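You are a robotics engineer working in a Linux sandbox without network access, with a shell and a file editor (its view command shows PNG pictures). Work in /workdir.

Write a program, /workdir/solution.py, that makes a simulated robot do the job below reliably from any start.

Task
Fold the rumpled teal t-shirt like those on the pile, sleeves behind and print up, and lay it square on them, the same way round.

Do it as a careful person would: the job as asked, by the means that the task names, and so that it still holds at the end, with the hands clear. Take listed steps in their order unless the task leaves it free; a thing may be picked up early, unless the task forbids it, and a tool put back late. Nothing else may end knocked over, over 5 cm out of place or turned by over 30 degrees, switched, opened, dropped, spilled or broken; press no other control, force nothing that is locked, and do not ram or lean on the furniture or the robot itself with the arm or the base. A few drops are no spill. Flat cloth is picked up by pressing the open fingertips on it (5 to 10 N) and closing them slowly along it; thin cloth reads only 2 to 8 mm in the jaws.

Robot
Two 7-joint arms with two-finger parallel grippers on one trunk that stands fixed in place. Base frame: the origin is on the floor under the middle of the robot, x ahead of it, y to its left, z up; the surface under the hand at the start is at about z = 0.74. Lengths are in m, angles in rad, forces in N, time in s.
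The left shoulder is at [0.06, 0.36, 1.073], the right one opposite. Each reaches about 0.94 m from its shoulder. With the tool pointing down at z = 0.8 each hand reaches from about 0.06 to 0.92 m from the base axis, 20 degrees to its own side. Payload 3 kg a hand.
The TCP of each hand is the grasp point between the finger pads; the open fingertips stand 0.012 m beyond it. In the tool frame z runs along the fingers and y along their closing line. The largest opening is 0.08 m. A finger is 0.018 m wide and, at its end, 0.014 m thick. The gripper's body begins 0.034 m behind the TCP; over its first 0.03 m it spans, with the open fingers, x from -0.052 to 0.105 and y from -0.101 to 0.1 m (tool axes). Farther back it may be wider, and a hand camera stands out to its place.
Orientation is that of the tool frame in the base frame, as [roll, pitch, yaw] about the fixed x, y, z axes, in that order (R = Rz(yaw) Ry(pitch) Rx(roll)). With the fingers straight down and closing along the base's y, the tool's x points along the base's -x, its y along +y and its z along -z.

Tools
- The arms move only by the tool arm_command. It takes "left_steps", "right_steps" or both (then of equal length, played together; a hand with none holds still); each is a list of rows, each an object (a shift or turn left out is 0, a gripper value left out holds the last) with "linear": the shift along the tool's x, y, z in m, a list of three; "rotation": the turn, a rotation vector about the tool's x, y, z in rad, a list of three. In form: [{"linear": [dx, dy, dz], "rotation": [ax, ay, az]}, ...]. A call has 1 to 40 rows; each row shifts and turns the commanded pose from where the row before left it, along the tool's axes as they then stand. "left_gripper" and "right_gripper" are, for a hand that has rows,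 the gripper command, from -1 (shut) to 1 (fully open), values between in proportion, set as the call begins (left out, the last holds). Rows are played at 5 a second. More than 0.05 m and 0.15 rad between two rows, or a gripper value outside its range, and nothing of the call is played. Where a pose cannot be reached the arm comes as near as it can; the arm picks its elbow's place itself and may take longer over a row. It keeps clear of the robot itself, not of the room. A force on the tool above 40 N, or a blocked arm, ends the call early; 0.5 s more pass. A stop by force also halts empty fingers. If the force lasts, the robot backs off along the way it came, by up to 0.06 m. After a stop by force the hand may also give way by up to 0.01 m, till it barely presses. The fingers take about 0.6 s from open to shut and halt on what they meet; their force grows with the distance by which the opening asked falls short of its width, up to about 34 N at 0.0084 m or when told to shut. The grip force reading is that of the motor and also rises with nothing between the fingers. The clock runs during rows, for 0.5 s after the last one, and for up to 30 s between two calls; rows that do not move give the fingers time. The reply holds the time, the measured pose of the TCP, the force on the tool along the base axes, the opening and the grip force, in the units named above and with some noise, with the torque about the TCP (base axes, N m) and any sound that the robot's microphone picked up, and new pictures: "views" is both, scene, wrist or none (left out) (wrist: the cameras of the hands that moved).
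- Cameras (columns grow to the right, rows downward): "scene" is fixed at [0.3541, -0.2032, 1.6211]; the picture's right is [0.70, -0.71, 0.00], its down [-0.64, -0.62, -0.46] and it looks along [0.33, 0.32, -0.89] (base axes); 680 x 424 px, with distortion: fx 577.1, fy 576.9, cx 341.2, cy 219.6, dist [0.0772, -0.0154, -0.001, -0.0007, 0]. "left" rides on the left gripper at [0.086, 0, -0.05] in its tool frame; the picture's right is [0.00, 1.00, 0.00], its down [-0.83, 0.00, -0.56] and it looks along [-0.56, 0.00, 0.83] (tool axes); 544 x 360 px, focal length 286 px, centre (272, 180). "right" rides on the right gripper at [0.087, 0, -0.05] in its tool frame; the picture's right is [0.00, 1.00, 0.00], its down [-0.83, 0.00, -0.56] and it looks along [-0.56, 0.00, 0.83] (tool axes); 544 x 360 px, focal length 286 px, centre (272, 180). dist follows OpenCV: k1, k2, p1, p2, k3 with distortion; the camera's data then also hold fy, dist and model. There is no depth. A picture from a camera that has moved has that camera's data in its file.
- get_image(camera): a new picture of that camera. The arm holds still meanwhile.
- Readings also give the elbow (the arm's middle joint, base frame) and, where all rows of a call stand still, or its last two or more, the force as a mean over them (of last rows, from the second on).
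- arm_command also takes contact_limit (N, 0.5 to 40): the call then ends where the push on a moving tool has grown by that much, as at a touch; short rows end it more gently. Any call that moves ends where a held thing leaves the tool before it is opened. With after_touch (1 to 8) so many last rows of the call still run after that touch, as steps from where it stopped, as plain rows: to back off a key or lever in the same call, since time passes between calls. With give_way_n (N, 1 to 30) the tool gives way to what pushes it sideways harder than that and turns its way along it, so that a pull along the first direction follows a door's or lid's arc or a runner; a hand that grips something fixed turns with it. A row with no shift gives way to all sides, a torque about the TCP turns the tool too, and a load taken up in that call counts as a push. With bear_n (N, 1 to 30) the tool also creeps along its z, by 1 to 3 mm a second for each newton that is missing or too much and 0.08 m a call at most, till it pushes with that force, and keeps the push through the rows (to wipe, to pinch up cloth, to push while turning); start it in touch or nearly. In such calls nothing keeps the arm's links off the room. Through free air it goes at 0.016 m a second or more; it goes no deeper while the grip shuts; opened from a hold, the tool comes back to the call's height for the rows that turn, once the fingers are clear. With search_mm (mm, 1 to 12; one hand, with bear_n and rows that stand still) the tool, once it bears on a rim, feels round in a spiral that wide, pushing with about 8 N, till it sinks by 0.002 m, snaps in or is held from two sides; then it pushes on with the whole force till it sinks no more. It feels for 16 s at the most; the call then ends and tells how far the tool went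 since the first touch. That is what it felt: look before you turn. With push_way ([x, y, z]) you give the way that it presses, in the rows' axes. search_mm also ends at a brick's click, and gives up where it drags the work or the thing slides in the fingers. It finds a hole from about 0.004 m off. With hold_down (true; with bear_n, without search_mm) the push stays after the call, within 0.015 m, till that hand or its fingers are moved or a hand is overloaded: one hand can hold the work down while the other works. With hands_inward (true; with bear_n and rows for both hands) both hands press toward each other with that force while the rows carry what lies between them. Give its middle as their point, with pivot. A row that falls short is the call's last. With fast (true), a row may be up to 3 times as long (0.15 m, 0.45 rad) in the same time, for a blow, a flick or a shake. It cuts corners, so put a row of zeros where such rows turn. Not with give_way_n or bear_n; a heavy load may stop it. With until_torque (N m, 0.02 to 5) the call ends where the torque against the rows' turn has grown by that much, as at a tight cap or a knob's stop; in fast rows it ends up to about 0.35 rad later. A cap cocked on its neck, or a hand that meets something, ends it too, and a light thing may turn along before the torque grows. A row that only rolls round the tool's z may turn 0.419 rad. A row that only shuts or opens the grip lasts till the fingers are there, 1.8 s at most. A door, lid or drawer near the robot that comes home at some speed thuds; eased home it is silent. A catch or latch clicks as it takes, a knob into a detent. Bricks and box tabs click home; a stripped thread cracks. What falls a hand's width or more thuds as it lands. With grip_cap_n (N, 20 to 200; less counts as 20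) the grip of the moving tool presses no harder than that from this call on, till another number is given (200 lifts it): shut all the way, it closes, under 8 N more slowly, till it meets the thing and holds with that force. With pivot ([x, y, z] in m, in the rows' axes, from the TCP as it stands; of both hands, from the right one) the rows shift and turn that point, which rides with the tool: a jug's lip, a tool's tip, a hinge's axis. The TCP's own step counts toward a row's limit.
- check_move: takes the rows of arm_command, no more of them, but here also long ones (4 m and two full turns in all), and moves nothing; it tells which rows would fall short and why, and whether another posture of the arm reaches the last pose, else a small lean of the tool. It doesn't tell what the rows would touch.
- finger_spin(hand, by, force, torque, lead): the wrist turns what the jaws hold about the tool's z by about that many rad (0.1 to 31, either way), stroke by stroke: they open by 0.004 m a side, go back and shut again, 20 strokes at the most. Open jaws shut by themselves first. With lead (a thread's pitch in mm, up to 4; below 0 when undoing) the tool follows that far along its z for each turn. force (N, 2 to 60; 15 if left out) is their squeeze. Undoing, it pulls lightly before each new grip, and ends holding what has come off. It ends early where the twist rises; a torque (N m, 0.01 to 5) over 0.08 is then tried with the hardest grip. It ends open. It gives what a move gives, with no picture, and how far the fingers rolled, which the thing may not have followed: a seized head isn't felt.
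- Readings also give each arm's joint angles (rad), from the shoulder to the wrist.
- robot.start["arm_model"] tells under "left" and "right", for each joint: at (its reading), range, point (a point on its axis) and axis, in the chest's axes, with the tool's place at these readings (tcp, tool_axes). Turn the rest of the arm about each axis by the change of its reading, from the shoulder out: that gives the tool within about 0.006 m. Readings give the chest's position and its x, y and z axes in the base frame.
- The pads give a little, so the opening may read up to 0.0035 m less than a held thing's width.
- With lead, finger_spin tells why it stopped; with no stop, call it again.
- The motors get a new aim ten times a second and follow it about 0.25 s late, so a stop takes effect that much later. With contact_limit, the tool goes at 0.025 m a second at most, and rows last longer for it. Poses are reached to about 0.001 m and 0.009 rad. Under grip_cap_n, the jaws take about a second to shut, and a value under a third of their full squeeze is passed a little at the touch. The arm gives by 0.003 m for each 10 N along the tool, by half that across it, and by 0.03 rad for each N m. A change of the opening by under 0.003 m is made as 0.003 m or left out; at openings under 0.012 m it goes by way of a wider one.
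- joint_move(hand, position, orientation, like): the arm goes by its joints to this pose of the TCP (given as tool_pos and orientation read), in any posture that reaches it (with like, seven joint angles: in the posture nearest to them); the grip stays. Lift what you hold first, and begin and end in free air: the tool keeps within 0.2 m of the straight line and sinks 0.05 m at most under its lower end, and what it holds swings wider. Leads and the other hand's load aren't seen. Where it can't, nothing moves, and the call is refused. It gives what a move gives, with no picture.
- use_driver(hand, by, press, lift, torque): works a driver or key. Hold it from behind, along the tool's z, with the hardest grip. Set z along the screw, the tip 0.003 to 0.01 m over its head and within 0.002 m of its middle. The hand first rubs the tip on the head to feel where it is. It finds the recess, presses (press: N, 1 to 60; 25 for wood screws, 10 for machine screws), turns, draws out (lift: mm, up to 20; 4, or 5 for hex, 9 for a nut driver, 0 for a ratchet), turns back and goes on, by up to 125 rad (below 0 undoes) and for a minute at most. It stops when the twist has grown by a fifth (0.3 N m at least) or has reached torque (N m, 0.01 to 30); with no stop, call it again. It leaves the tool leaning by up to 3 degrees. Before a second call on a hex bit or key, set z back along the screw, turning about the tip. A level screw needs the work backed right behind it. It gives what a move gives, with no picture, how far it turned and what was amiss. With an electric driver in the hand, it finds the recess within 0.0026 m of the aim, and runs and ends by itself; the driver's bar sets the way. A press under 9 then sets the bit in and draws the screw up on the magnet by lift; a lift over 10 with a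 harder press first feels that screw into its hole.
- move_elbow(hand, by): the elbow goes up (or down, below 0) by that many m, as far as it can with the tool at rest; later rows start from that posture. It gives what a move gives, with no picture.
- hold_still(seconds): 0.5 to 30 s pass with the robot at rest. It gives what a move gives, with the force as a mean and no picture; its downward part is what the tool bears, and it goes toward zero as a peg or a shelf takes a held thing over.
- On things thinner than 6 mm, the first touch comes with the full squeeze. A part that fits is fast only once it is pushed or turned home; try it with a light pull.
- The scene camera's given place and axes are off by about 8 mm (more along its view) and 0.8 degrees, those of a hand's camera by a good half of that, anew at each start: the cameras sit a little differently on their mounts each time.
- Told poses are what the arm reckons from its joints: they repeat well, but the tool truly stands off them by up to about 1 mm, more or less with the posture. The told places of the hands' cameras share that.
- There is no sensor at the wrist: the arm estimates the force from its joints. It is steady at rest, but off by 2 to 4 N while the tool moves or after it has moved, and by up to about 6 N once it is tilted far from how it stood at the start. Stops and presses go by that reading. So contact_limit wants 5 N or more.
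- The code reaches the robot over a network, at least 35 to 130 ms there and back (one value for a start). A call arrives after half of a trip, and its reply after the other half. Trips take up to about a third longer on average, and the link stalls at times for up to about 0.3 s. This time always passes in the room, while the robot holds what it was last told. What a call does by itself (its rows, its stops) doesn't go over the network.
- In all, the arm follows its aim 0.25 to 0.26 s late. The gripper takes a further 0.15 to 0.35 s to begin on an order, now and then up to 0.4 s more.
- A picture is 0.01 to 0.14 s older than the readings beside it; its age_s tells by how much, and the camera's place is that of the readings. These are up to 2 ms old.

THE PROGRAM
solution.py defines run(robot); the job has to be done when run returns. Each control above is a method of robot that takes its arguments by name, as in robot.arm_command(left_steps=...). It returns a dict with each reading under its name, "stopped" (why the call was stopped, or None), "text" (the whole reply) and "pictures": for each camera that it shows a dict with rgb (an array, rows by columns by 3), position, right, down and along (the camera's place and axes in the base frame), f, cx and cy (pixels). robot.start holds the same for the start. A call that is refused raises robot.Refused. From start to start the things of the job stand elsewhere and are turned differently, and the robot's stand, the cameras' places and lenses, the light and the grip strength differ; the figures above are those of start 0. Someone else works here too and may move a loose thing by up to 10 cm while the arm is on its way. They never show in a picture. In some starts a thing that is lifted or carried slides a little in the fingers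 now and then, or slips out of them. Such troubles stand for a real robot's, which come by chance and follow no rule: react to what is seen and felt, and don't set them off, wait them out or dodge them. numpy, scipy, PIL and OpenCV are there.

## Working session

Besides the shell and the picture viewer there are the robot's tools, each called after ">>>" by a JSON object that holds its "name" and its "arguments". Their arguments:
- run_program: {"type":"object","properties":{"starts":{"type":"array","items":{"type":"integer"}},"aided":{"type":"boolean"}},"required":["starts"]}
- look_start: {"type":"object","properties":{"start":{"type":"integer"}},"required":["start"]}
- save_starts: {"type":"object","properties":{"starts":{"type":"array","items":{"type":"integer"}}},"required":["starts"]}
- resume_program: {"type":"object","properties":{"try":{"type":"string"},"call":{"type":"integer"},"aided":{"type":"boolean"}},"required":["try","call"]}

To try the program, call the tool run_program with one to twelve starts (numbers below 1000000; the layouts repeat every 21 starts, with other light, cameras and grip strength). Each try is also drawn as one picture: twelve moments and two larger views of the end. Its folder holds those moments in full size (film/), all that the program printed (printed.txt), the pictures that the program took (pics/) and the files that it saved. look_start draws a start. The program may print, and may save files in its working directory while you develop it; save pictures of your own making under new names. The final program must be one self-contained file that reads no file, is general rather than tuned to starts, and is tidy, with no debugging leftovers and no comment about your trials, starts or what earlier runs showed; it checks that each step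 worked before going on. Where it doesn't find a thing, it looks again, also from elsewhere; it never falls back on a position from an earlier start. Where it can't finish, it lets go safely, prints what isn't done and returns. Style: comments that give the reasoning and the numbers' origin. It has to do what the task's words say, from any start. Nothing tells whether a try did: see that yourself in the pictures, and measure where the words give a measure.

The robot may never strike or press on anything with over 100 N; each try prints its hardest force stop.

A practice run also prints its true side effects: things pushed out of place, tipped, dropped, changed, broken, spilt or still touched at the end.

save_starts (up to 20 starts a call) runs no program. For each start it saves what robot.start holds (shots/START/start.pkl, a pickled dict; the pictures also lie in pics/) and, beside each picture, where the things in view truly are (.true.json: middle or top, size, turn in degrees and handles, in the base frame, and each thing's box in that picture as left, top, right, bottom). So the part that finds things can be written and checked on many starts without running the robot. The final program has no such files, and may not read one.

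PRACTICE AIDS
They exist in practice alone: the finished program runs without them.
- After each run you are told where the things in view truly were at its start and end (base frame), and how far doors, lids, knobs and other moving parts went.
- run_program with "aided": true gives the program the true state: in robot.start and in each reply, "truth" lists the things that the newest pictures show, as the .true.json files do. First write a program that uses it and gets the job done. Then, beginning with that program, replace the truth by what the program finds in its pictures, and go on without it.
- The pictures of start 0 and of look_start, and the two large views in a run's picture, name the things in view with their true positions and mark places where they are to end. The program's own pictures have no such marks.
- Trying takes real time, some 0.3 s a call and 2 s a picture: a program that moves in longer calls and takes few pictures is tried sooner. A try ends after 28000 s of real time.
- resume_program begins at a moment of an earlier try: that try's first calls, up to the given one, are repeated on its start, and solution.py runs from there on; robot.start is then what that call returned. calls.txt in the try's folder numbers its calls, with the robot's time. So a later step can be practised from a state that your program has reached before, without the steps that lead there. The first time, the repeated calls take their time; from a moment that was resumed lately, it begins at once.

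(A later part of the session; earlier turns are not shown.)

View /workdir/m_o.png

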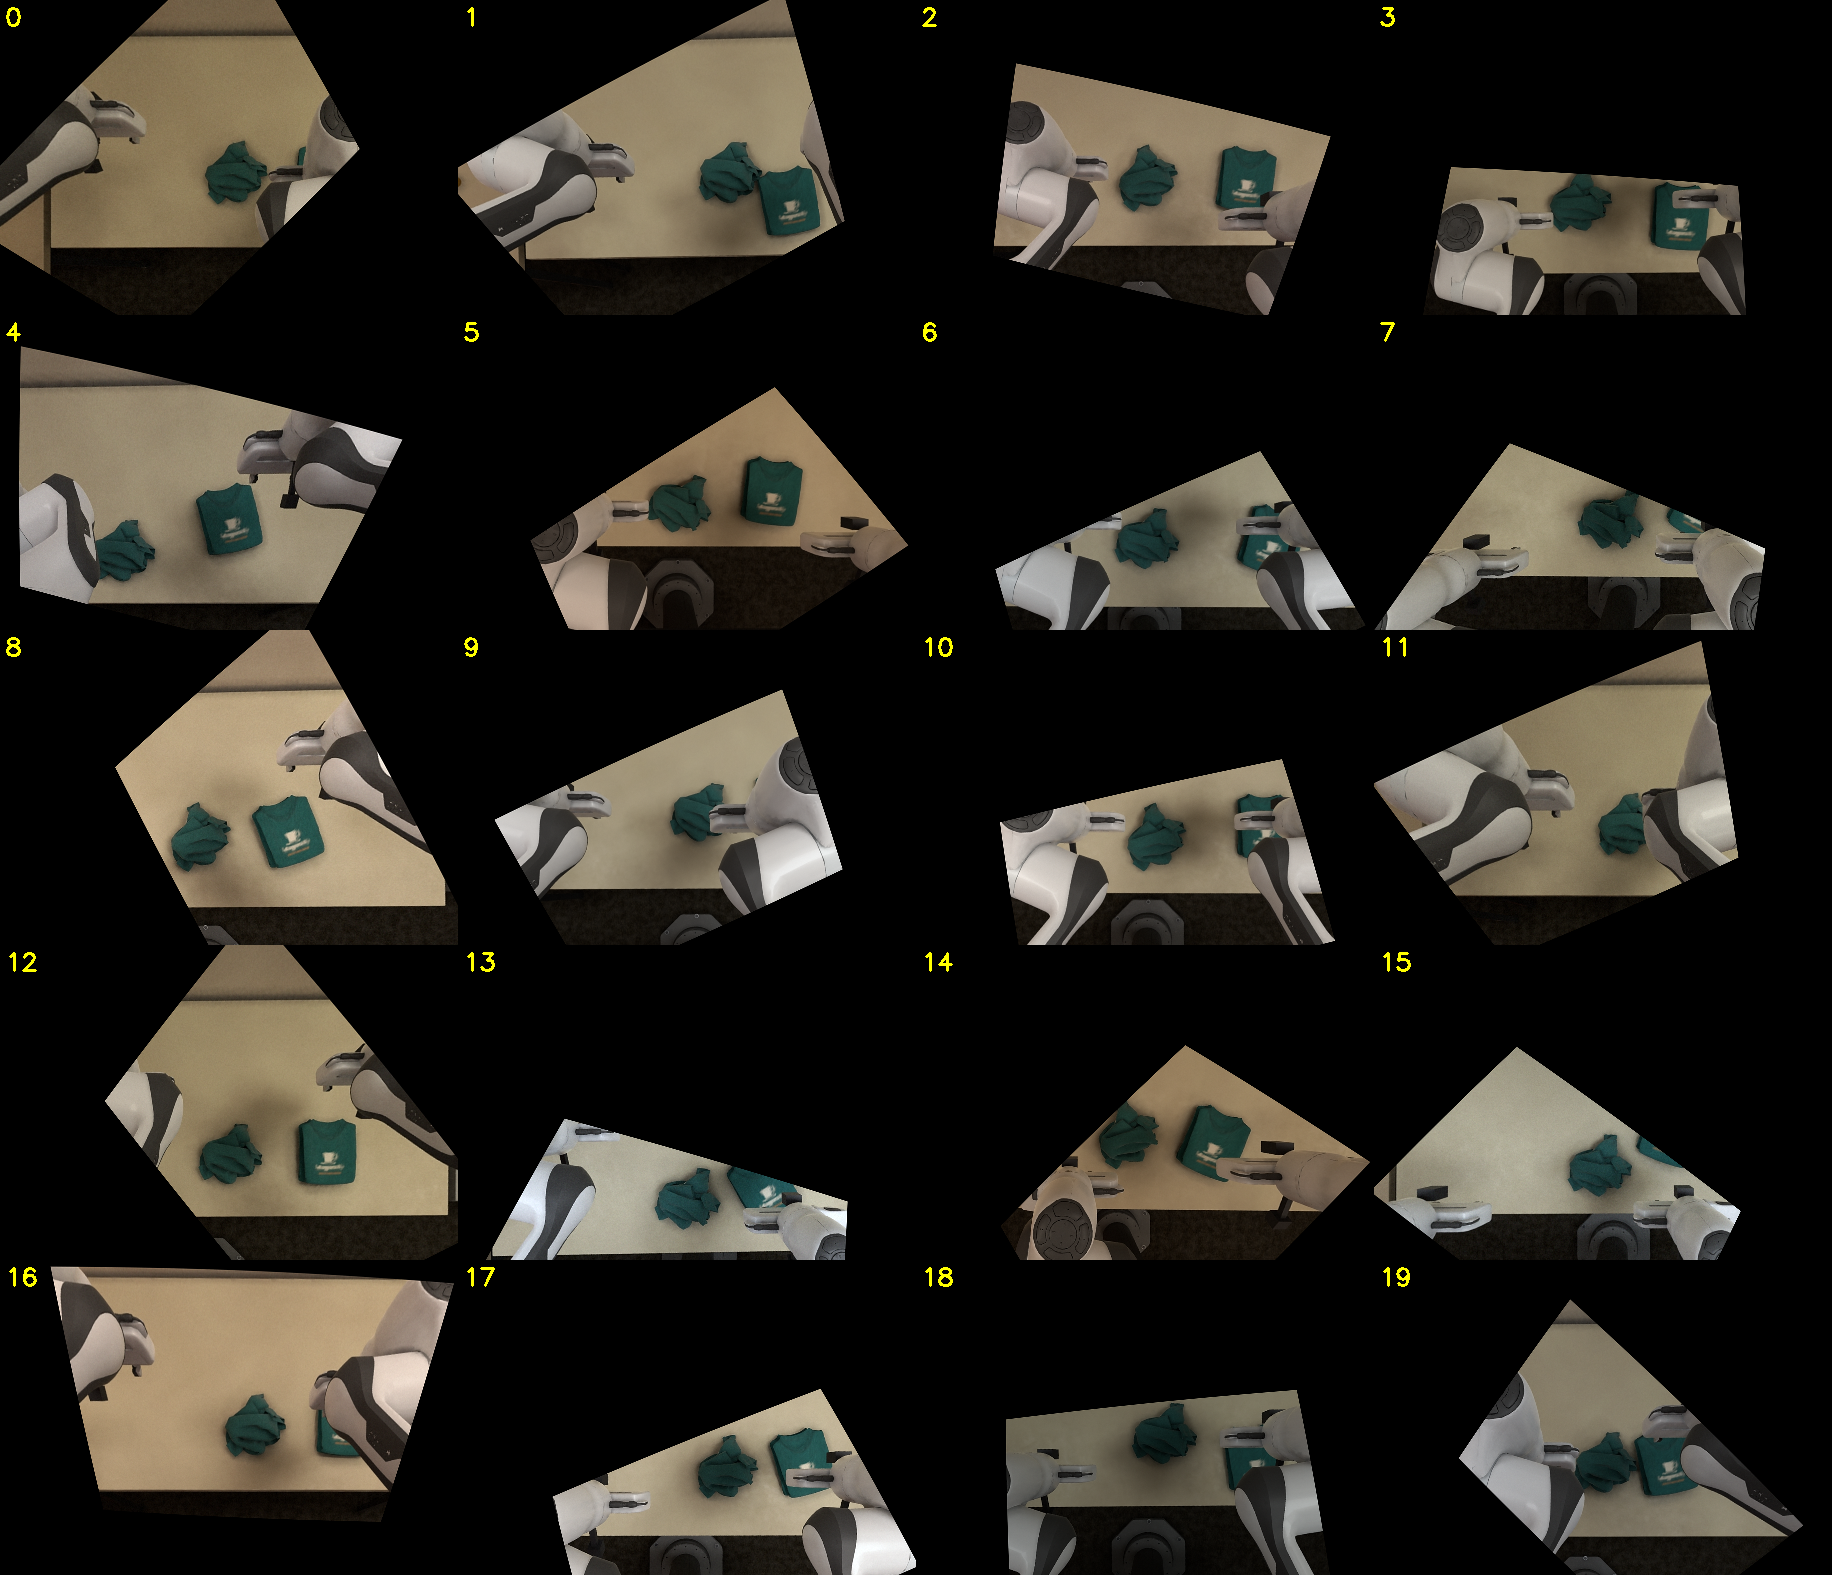

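```bash
mkdir -p /workdir/dev && cd /workdir/dev && cat > base.py <<'E'
import numpy as np, cv2, pickle, time
from scipy.spatial.transform import Rotation as Rot
np.set_printoptions(precision=3,suppress=True,linewidth=200)
HANDS=('left','right')
def down(yaw=0.0,pitch=0.0,roll=0.0):
    """fingers down; yaw about z; pitch>0 swings fingers toward the heading; roll about heading"""
    R0=np.diag([-1.0,1.0,-1.0])
    return Rot.from_euler('z',yaw).as_matrix()@Rot.from_euler('x',roll).as_matrix()@Rot.from_euler('y',-pitch).as_matrix()@R0
class Bot:
    def __init__(s,robot):
        s.r=robot; s.last=robot.start; s.n=0
    def pos(s,h): return np.array(s.last[h+'_tool_pos'],float)
    def rot(s,h): return Rot.from_euler('xyz',s.last[h+'_orientation']).as_matrix()
    def call(s,name,**k):
        t=time.time()
        s.last=getattr(s.r,name)(**k); s.n+=1
        L=s.last
        print(s.n,name,'t=%.1f'%L['time_s'],'L',L['left_tool_pos'],L['left_width'],L['left_wrist_force'],'R',L['right_tool_pos'],L['right_width'],L['right_wrist_force'],L['stopped'],'real %.1f'%(time.time()-t))
        return s.last
    def move(s,speed=0.045,turn=0.13,grip=None,hold=0,**k):
        """left=[(p,R),..], right=[...] waypoints"""
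        way={h:k.pop(h) for h in HANDS if h in k}
        way={h:(w if isinstance(w,list) else [w]) for h,w in way.items()}
        cur={h:(s.pos(h),s.rot(h)) for h in way}
        rows={h:[] for h in way}
        for i in range(max(len(w) for w in way.values())):
            tg={}
            n=1
            for h,w in way.items():
                p,R=w[min(i,len(w)-1)]
                p=cur[h][0] if p is None else np.array(p,float); R=cur[h][1] if R is None else R
                rv=Rot.from_matrix(cur[h][1].T@R).as_rotvec()
                tg[h]=(p,R,rv)
                n=max(n,int(np.ceil(np.linalg.norm(p-cur[h][0])/speed)),int(np.ceil(np.linalg.norm(rv)/turn)))
            for h in way:
                p,R,rv=tg[h];p0,R0=cur[h]
                for j in range(n):
                    Rj=R0@Rot.from_rotvec(rv*j/n).as_matrix()
                    rows[h].append({'linear':(Rj.T@(p-p0)/n).tolist(),'rotation':(rv/n).tolist()})
                cur[h]=(p,R)
        for h in way: rows[h]+=[{'linear':[0,0,0]}]*hold
        N=len(next(iter(rows.values())))
        for a in range(0,N,40):
            kk=dict(k)
            if a+40<N: kk.pop('views',None)
            for h in way:
                kk[h+'_steps']=rows[h][a:a+40]
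                if grip and h in grip: kk[h+'_gripper']=grip[h]
            s.call('arm_command',**kk)
            if s.last['stopped']: print(s.last['text']); break
        return s.last
    def grip(s,h,v,n=4,**k):
        return s.call('arm_command',**{h+'_steps':[{'linear':[0,0,0]}]*n,h+'_gripper':v},**k)
    def pic(s,cam,name=None):
        r=s.r.get_image(camera=cam); s.n+=1
        p=r['pictures'][cam]
        if name: pickle.dump({'pic':p,'truth':r.get('truth'),'read':{k:v for k,v in s.last.items() if k not in('pictures','arm_model')}},open(name+'.pkl','wb'))
        if r.get('truth'): print('truth',r['truth'])
        return p
def truth(robot,name='teal t-shirt'):
    T=robot.start['truth']
    T=T['things'] if isinstance(T,dict) else T
    return [t for t in T if t['name']==name]
E
cat > e1.py <<'E'
def run(robot):
    b=Bot(robot)
    print(robot.start['truth'])
    print([m for m in dir(robot) if not m.startswith('_')])
    c=np.array(truth(robot)[0]['centre'])
    b.move(left=([c[0]-0.12,c[1]+0.0,0.98],down(0,-0.3)),right=([0.5,-0.45,1.1],down(0,0)))
    print(b.last['text'])
    b.pic('left','a');b.pic('scene','b')
    b.move(left=([c[0]+0.0,c[1]+0.0,0.93],down(0,-0.55)),right=([0.62,-0.33,0.95],down(0,-0.55)))
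    b.pic('left','c');b.pic('right','d')
    b.move(left=([c[0]-0.1,0.3,0.9],down(0,0)),right=([0.42,-0.33,0.85],down(0,0.3)))
    b.pic('right','e')
    b.move(left=([c[0]-0.1,0.3,0.77],down(0,0)))
    b.move(left=([c[0]-0.1,0.3,0.73],down(0,0)),contact_limit=6)
    print(b.last['text'])
    b.move(left=(None,None),hold=4)
    b.call('arm_command',left_steps=[{'linear':[0,0,-0.03]}])
    b.move(left=([c[0]-0.1,0.3,0.9],down(0,0)))
E
cat > mk.sh <<'E'
#!/bin/bash
cd /workdir/dev; cat "$@" > ../solution.py
E
chmod +x mk.sh; ./mk.sh base.py e1.py
```

```text
(no output)
```

>>> {"name": "run_program", "arguments": {"starts": [0], "aided": true}}

```text
start 0: the program ran to its end; ended at 17 s after 13 calls; force stops 0; side effects: none; picture: runs/003_start0/film.png
truly, at the start (base frame, m): teal t-shirt middle [0.685, -0.023, 0.768], its own corners (two of the hem, then the upper outer ends) [[0.62, -0.014, 0.742], [0.66, -0.096, 0.742], [0.694, -0.119, 0.741], [0.63, 0.053, 0.741]], the middle of its top edge [0.786, -0.03, 0.742], 20% lying open; folded teal t-shirt middle [0.669, -0.326, 0.771], turned -98.0 degrees; folded teal t-shirt middle [0.679, -0.33, 0.75], turned -100.0 degrees
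truly, at the end (base frame, m): teal t-shirt middle [0.685, -0.023, 0.768], its own corners (two of the hem, then the upper outer ends) [[0.62, -0.014, 0.742], [0.66, -0.096, 0.742], [0.694, -0.119, 0.741], [0.63, 0.053, 0.741]], the middle of its top edge [0.786, -0.03, 0.742], 20% lying open; folded teal t-shirt middle [0.669, -0.326, 0.771], turned -98.0 degrees; folded teal t-shirt middle [0.679, -0.33, 0.75], turned -100.0 degrees
.1, 1.0, -0.8] stopped in row 1 (left hand): the force on the tool changed by as much as was asked; the commanded pose now lies on the row's line, as far along as the tool got real 1.0
time_s: 13.2
left_tool_pos: [0.5856, 0.3002, 0.7523]
left_orientation: [-3.14, 0.0, 3.136]
left_wrist_force: [0.0, -2.3, 0.1]
left_wrist_torque: [0.26, -0.05, 0.02]
left_width: 0.08
left_finger_force: 0.0
left_joint angles: [0.033, 0.565, 0.065, 2.248, -0.105, 0.33, 0.185]
left_elbow: [0.299, 0.3469, 1.2959]
right_tool_pos: [0.4203, -0.3297, 0.8496]
right_orientation: [3.137, 0.299, -3.138]
right_wrist_force: [1.1, 1.0, -0.8]
right_wrist_torque: [-0.12, 0.08, -0.03]
right_width: 0.08
right_finger_force: 0.0
right_joint angles: [1.834, 0.379, -1.407, 2.812, 1.635, 0.241, -1.115]
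right_elbow: [0.105, -0.214, 1.3618]
left joints allow a turn about the tool's z of: [4.538, -2.618]
chest position: [-0.0001, -0.0002, 1.073]
chest axes: [[1.0, 0.0, 0.0], [0.0, 1.0, 0.0], [0.0, 0.0, 1.0]]
stopped in row 1 (left hand): the force on the tool changed by as much as was asked; the commanded pose now lies on the row's line, as far along as the tool got
time_s: 13.2
left_tool_pos: [0.5856, 0.3002, 0.7523]
left_orientation: [-3.14, 0.0, 3.136]
left_wrist_force: [0.0, -2.3, 0.1]
left_wrist_torque: [0.26, -0.05, 0.02]
left_width: 0.08
left_finger_force: 0.0
left_joint angles: [0.033, 0.565, 0.065, 2.248, -0.105, 0.33, 0.185]
left_elbow: [0.299, 0.3469, 1.2959]
right_tool_pos: [0.4203, -0.3297, 0.8496]
right_orientation: [3.137, 0.299, -3.138]
right_wrist_force: [1.1, 1.0, -0.8]
right_wrist_torque: [-0.12, 0.08, -0.03]
right_width: 0.08
right_finger_force: 0.0
right_joint angles: [1.834, 0.379, -1.407, 2.812, 1.635, 0.241, -1.115]
right_elbow: [0.105, -0.214, 1.3618]
left joints allow a turn about the tool's z of: [4.538, -2.618]
chest position: [-0.0001, -0.0002, 1.073]
chest axes: [[1.0, 0.0, 0.0], [0.0, 1.0, 0.0], [0.0, 0.0, 1.0]]
stopped in row 1 (left hand): the force on the tool changed by as much as was asked; the commanded pose now lies on the row's line, as far along as the tool got
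11 arm_command t=14.8 L [0.5855, 0.3004, 0.7523] 0.08 [-0.4, -2.2, 0.0] R [0.4203, -0.3296, 0.8496] 0.08 [1.1, 1.0, -0.8] None real 0.9
12 arm_command t=15.5 L [0.5849, 0.3005, 0.7821] 0.08 [-0.4, -0.6, -1.8] R [0.4204, -0.3297, 0.8496] 0.08 [1.4, 1.0, -0.6] None real 0.5
13 arm_command t=16.6 L [0.585, 0.2995, 0.8999] 0.08 [-2.2, -0.5, -0.2] R [0.4204, -0.3296, 0.8496] 0.08 [1.9, 1.0, -0.4] None real 1.3
```

```bash
cd /workdir; ls -R runs/003_start0; head -c 3500 runs/003_start0/printed.txt; cat runs/003_start0/calls.txt | cut -c1-200; cat > mont.py <<'E'
import sys,cv2,numpy as np
out=sys.argv[1];cols=int(sys.argv[2]);sc=float(sys.argv[3]);fs=sys.argv[4:]
ims=[]
for f in fs:
    im=cv2.imread(f);W,H=int(544*sc),int(360*sc)
    k=min(W/im.shape[1],H/im.shape[0]);im=cv2.resize(im,None,fx=k,fy=k,interpolation=cv2.INTER_CUBIC if k>1 else cv2.INTER_AREA)
    im=(255*(im/255.)**0.7).astype('u1')
    o=np.zeros((H,W,3),'u1');o[:im.shape[0],:im.shape[1]]=im[:H,:W]
    cv2.putText(o,f.split('/')[-1][:-4],(5,18),0,0.55,(0,255,255),1);ims.append(o)
while len(ims)%cols: ims.append(np.zeros_like(ims[0]))
cv2.imwrite(out,np.vstack([np.hstack(ims[r:r+cols]) for r in range(0,len(ims),cols)]))
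E
python3 mont.py m.png 2 1.6 runs/003_start0/pics/00[1-9]*.png runs/003_start0/pics/01*.png 2>/dev/null || python3 mont.py m.png 2 1.6 runs/003_start0/pics/00[1-9]*.png
```

```text
runs/003_start0:
a.pkl
b.pkl
c.pkl
calls.txt
d.pkl
e.pkl
film
film.png
pics
printed.txt
solution.py

runs/003_start0/film:
00_0s.png
01_0s.png
02_3s.png
03_3s.png
04_3s.png
05_10s.png
06_10s.png
07_16s.png
08_16s.png
09_16s.png
10_17s.png
11_17s.png

runs/003_start0/pics:
000_left.json
000_left.png
000_right.json
000_right.png
000_scene.json
000_scene.png
002_left.json
002_left.png
003_scene.json
003_scene.png
005_left.json
005_left.png
006_right.json
006_right.png
009_right.json
009_right.png
[{'name': 'teal t-shirt', 'centre': [0.685, -0.023, 0.768], 'corners': [[0.584, 0.042, 0.753], [0.685, -0.135, 0.751], [0.807, -0.055, 0.748], [0.675, 0.076, 0.778]], 'top_z': 0.813, 'own_corners': [[0.62, -0.014, 0.742], [0.66, -0.096, 0.742], [0.694, -0.119, 0.741], [0.63, 0.053, 0.741]], 'lies_open': 0.2, 'neck': [0.786, -0.03, 0.742]}, {'name': 'folded teal t-shirt', 'centre': [0.669, -0.326, 0.771], 'size': [0.189, 0.229, 0.021], 'yaw': -98.0, 'tilt': 0, 'foot_top_z': [0.761, 0.782]}, {'name': 'folded teal t-shirt', 'centre': [0.679, -0.33, 0.75], 'size': [0.189, 0.229, 0.021], 'yaw': -100.0, 'tilt': 0, 'foot_top_z': [0.738, 0.762]}]
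['Refused', 'start']
1 arm_command t=2.5 L [0.5657, -0.0221, 0.9803] 0.08 [-2.8, 0.3, -2.7] R [0.5004, -0.4487, 1.0999] 0.08 [0.0, 1.4, -1.6] None real 1.5
time_s: 2.5
left_tool_pos: [0.5657, -0.0221, 0.9803]
left_orientation: [3.14, -0.3, -3.14]
left_wrist_force: [-2.8, 0.3, -2.7]
left_wrist_torque: [-0.15, -0.11, -0.36]
left_width: 0.08
left_finger_force: 0.0
left_joint angles: [0.403, 0.504, 0.239, 1.58, 0.061, 1.316, 0.606]
left_elbow: [0.2569, 0.255, 1.3108]
right_tool_pos: [0.5004, -0.4487, 1.0999]
right_orientation: [-3.141, 0.0, -3.142]
right_wrist_force: [0.0, 1.4, -1.6]
right_wrist_torque: [-0.15, 0.04, 0.03]
right_width: 0.08
right_finger_force: 0.0
right_joint angles: [-0.047, -0.321, -0.14, 2.337, -0.049, 1.124, -0.159]
right_elbow: [0.037, -0.3701, 1.399]
left joints allow a turn about the tool's z of: [4.712, -1.571]
right joints allow a turn about the tool's z of: [2.269, -4.189]
chest position: [-0.0001, -0.0003, 1.073]
chest axes: [[1.0, 0.0, 0.0], [0.0, 1.0, 0.0001], [0.0, -0.0001, 1.0]]
truth [{'name': 'teal t-shirt', 'centre': [0.685, -0.023, 0.768], 'corners': [[0.584, 0.042, 0.753], [0.685, -0.135, 0.751], [0.807, -0.055, 0.748], [0.675, 0.076, 0.778]], 'top_z': 0.813, 'own_corners': [[0.62, -0.014, 0.742], [0.66, -0.096, 0.742], [0.694, -0.119, 0.741], [0.63, 0.053, 0.741]], 'lies_open': 0.2, 'neck': [0.786, -0.03, 0.742]}, {'name': 'folded teal t-shirt', 'centre': [0.669, -0.326, 0.771], 'size': [0.189, 0.229, 0.021], 'yaw': -98.0, 'tilt': 0, 'foot_top_z': [0.761, 0.782]}, {'name': 'folded teal t-shirt', 'centre': [0.679, -0.33, 0.75], 'size': [0.189, 0.229, 0.021], 'yaw': -100.0, 'tilt': 0, 'foot_top_z': [0.738, 0.762]}]
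truth [{'name': 'teal t-shirt', 'centre': [0.685, -0.023, 0.768], 'corners': [[0.584, 0.042, 0.753], [0.685, -0.135, 0.751], [0.807, -0.055, 0.748], [0.675, 0.076, 0.778]], 'top_z': 0.813, 'own_corners': [[0.62, -0.014, 0.742], [0.66, -0.096, 0.742], [0.694, -0.119, 0.741], [0.63, 0.053, 0.741]], 'lies_open': 0.2, 'neck': [0.786, -0.03, 0.742]}, {'name': 'folded teal t-shirt', 'centre': [0.669, -0.326, 0.771], 'size': [0.189, 0.229, 0.021], 'yaw': -98.0, 'tilt': 0, 'foot_top_z': [0.761, 0.782]}, {'name': 'folded teal t-shirt', 'centre': [0.679, -0.33, 0.75], 'size': [0.189, 0.229, 0.021], 'yaw': -100.0, 'tilt': 0, 'foot_top_z': [0.738, 0.762]}]
4 arm_command t=5.0 L [0.657, -0.024, 0.941] 0.08 [-1.5, 0.4, -1.8] R [0.5992, -0.3517, 0.9763] 0.08 [1.2, 1.7, -1.8] None real 1.6
truth [{'name': 'teal t-shirt', 'centre': [0.685, -0.023, 0.768], 'corners': [[0.584, 0.042, 0.753], [0.685, -0.135, 0.751], [0.807, -0.055, 0.748], [0.675, 0.076, 0.778]], 'top_z': 0.813, 'own_corners': [[0.62, -0.014, 0.742], [0.66, -0.096, 0.742], [0.694, -0.119, 0.741], [0.63, 0.053, 0.741]], 'lies_open': 0.2, 'neck': [0.786, -0.03, 0.742]}, {'name': 'folded teal t-shirt', 'centre': [0.1 2.5 s arm_command
2 2.5 s get_image
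3 2.6 s get_image
4 5.0 s arm_command
5 5.0 s get_image
6 5.1 s get_image
7 10.4 s arm_command
8 10.4 s get_image
9 11.6 s arm_command
10 13.2 s arm_command
11 14.8 s arm_command
12 15.5 s arm_command
13 16.6 s arm_command
```

View /workdir/m.png

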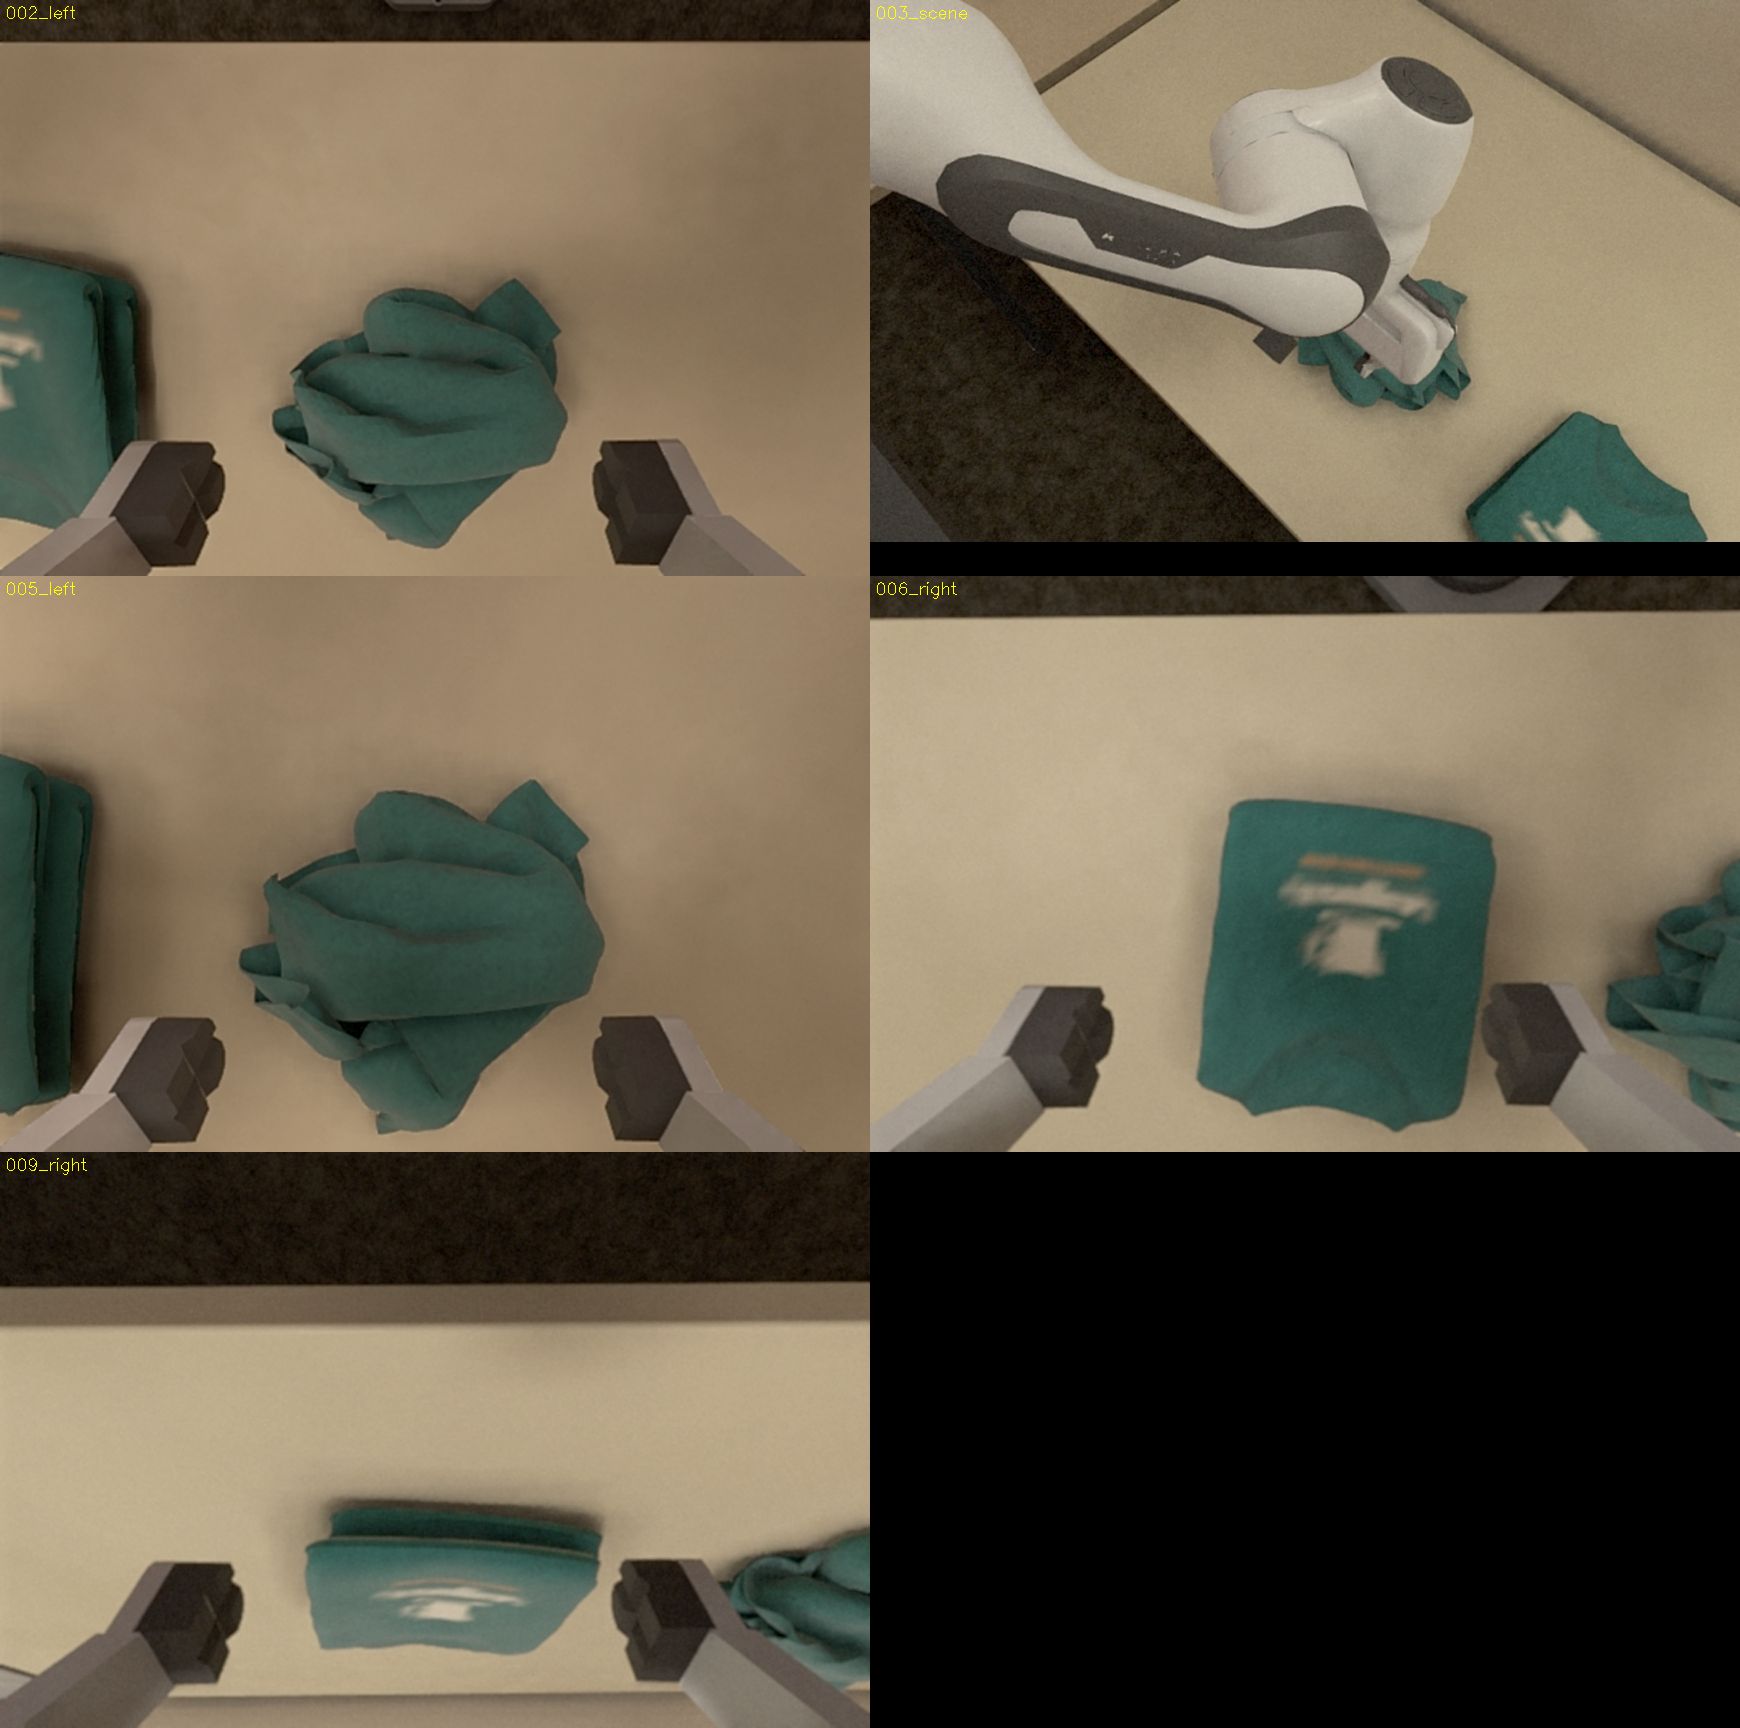

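```bash
cd /workdir/dev && python3 - <<'E'
s=open('base.py').read()
s=s.replace("""        print(s.n,name,'t=%.1f'%L['time_s'],'L',L['left_tool_pos'],L['left_width'],L['left_wrist_force'],'R',L['right_tool_pos'],L['right_width'],L['right_wrist_force'],L['stopped'],'real %.1f'%(time.time()-t))""",
"""        log(s.n,name[:4],'t=%.1f'%L['time_s'],'L',np.array(L['left_tool_pos']),L['left_width'],L['left_wrist_force'],'R',np.array(L['right_tool_pos']),L['right_width'],L['right_wrist_force'],(L['stopped'] or '')[:60],'real %.1f'%(time.time()-t))""")
s=s.replace("class Bot:","def log(*a):\n    with open('log.txt','a') as f: print(*a,file=f)\nclass Bot:")
s=s.replace("if s.last['stopped']: print(s.last['text']); break","if s.last['stopped']: break")
s=s.replace("if r.get('truth'): print('truth',r['truth'])","""for t in r.get('truth') or []:
            if t['name']=='teal t-shirt': s.T=t; log(s.n,cam,'truth',t['own_corners'],t['neck'],t['lies_open'],t['top_z'])""")
s=s.replace("        if name: pickle","        name=name or '%03d_%s'%(s.n,cam)\n        if name: pickle")
s+='''
def pinch(b,h,p,R,z0=0.80,force=7):
    b.move(**{h:([p[0],p[1],z0],R)})
    b.move(**{h:([p[0],p[1],0.745],R)},contact_limit=6)
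    b.call('arm_command',**{h+'_steps':[{'linear':[0,0,0]}]*8,h+'_gripper':-1},bear_n=force)
'''
open('base.py','w').write(s)
E
cat > e1.py <<'E'
def run(robot):
    b=Bot(robot)
    T=truth(robot)[0]
    c=np.array(T['own_corners'][3])
    p=np.array([0.603,0.045])
    R=down(0)
    b.move(left=([p[0],p[1],0.86],R),right=([0.45,-0.35,1.05],down(0,0)))
    b.pic('left')
    pinch(b,'left',p,R,0.78)
    b.pic('left')
    b.move(left=([p[0],p[1],0.9],R))
    b.pic('left');b.pic('scene')
    b.move(left=([0.6,0.15,1.35],R),right=([0.55,-0.3,1.1],down(np.pi/2,0.9)))
    b.call('hold_still',seconds=1)
    b.pic('right');b.pic('scene')
    b.move(left=([0.6,0.15,1.35],down(1.5)))
    b.call('hold_still',seconds=1)
    b.pic('right')
E
./mk.sh base.py e1.py
```

```text
(no output)
```

>>> {"name": "run_program", "arguments": {"starts": [0], "aided": true}}

```text
start 0: the program ran to its end; ended at 20 s after 16 calls; force stops 0; side effects: crew tee is still touched; picture: runs/004_start0/film.png
truly, at the start (base frame, m): teal t-shirt middle [0.685, -0.023, 0.768], its own corners (two of the hem, then the upper outer ends) [[0.62, -0.014, 0.742], [0.66, -0.096, 0.742], [0.694, -0.119, 0.741], [0.63, 0.053, 0.741]], the middle of its top edge [0.786, -0.03, 0.742], 20% lying open; folded teal t-shirt middle [0.669, -0.326, 0.771], turned -98.0 degrees; folded teal t-shirt middle [0.679, -0.33, 0.75], turned -100.0 degrees
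truly, at the end (base frame, m): teal t-shirt middle [0.605, 0.178, 1.22], its own corners (two of the hem, then the upper outer ends) [[0.641, 0.142, 1.156], [0.668, 0.156, 1.103], [0.601, 0.218, 1.034], [0.573, 0.143, 1.328]], the middle of its top edge [0.593, 0.151, 1.113], 11% lying open; folded teal t-shirt middle [0.669, -0.326, 0.771], turned -98.0 degrees; folded teal t-shirt middle [0.679, -0.33, 0.75], turned -100.0 degrees
```

```bash
cd /workdir; cat > last.sh <<'E'
#!/bin/bash
# usage: last.sh cols scale [dir]
cd /workdir
D=${3:-$(ls -d runs/* | tail -1)}
echo $D; cut -c1-230 $D/log.txt
python3 mont.py m.png ${1:-3} ${2:-1} $(ls $D/pics/*.png | grep -v '/000_')
E
chmod +x last.sh; ./last.sh 3 1.1
```

```text
runs/004_start0
1 arm_ t=1.8 L [0.603 0.045 0.86 ] 0.08 [0.3, 0.8, 0.0] R [ 0.45  -0.349  1.05 ] 0.08 [1.0, 1.2, -1.1]  real 1.4
2 left truth [[0.62, -0.014, 0.742], [0.66, -0.096, 0.742], [0.694, -0.119, 0.741], [0.63, 0.053, 0.741]] [0.786, -0.03, 0.742] 0.2 0.813
3 arm_ t=2.8 L [0.603 0.045 0.78 ] 0.08 [-1.8, 2.1, 0.7] R [ 0.45 -0.35  1.05] 0.08 [0.5, 1.4, -0.9]  real 2.6
4 arm_ t=4.7 L [0.604 0.044 0.758] 0.08 [-0.4, -0.5, 2.3] R [ 0.45 -0.35  1.05] 0.08 [0.6, 1.5, -1.2] stopped in row 1 (left hand): the force on the tool changed  real 10.5
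5 arm_ t=8.7 L [0.604 0.043 0.757] 0.0045 [-0.5, -2.4, 6.6] R [ 0.45 -0.35  1.05] 0.08 [0.7, 1.7, -1.3]  real 28.6
6 left truth [[0.62, 0.017, 0.741], [0.642, -0.08, 0.742], [0.682, -0.112, 0.741], [0.632, 0.074, 0.741]] [0.783, -0.034, 0.742] 0.2 0.81
7 arm_ t=10.0 L [0.603 0.047 0.894] 0.0045 [-0.4, 0.1, -1.1] R [ 0.45 -0.35  1.05] 0.08 [0.9, 1.7, -1.2]  real 9.6
8 left truth [[0.605, 0.072, 0.742], [0.608, -0.017, 0.741], [0.663, -0.087, 0.741], [0.6, 0.076, 0.864]] [0.739, 0.004, 0.742] 0.18 0.9
9 scene truth [[0.605, 0.072, 0.742], [0.608, -0.017, 0.741], [0.663, -0.087, 0.741], [0.6, 0.076, 0.864]] [0.739, 0.004, 0.742] 0.18 0.9
10 arm_ t=13.6 L [0.6   0.149 1.349] 0.0042 [-0.3, -1.0, 1.0] R [ 0.55  -0.3    1.101] 0.08 [0.3, -0.4, -2.6]  real 19.3
11 hold t=15.2 L [0.599 0.149 1.349] 0.0042 [-0.2, -0.9, 1.0] R [ 0.55  -0.3    1.101] 0.08 [0.5, -0.3, -2.7]  real 7.3
12 right truth [[0.606, 0.108, 1.155], [0.62, 0.087, 1.105], [0.677, 0.161, 1.041], [0.59, 0.177, 1.327]] [0.606, 0.157, 1.115] 0.11 1.353
13 scene truth [[0.606, 0.108, 1.155], [0.62, 0.087, 1.105], [0.678, 0.161, 1.041], [0.59, 0.177, 1.327]] [0.606, 0.157, 1.115] 0.11 1.353
14 arm_ t=18.2 L [0.6   0.15  1.352] 0.0038 [0.2, -1.4, -2.6] R [ 0.55  -0.3    1.101] 0.08 [0.4, -0.4, -2.8]  real 20.7
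15 hold t=19.8 L [0.6   0.15  1.351] 0.0038 [1.5, -0.6, -3.1] R [ 0.55  -0.3    1.101] 0.08 [0.5, -0.4, -2.8]  real 8.5
16 right truth [[0.641, 0.142, 1.156], [0.669, 0.156, 1.103], [0.601, 0.218, 1.034], [0.573, 0.143, 1.328]] [0.593, 0.151, 1.113] 0.11 1.357
```

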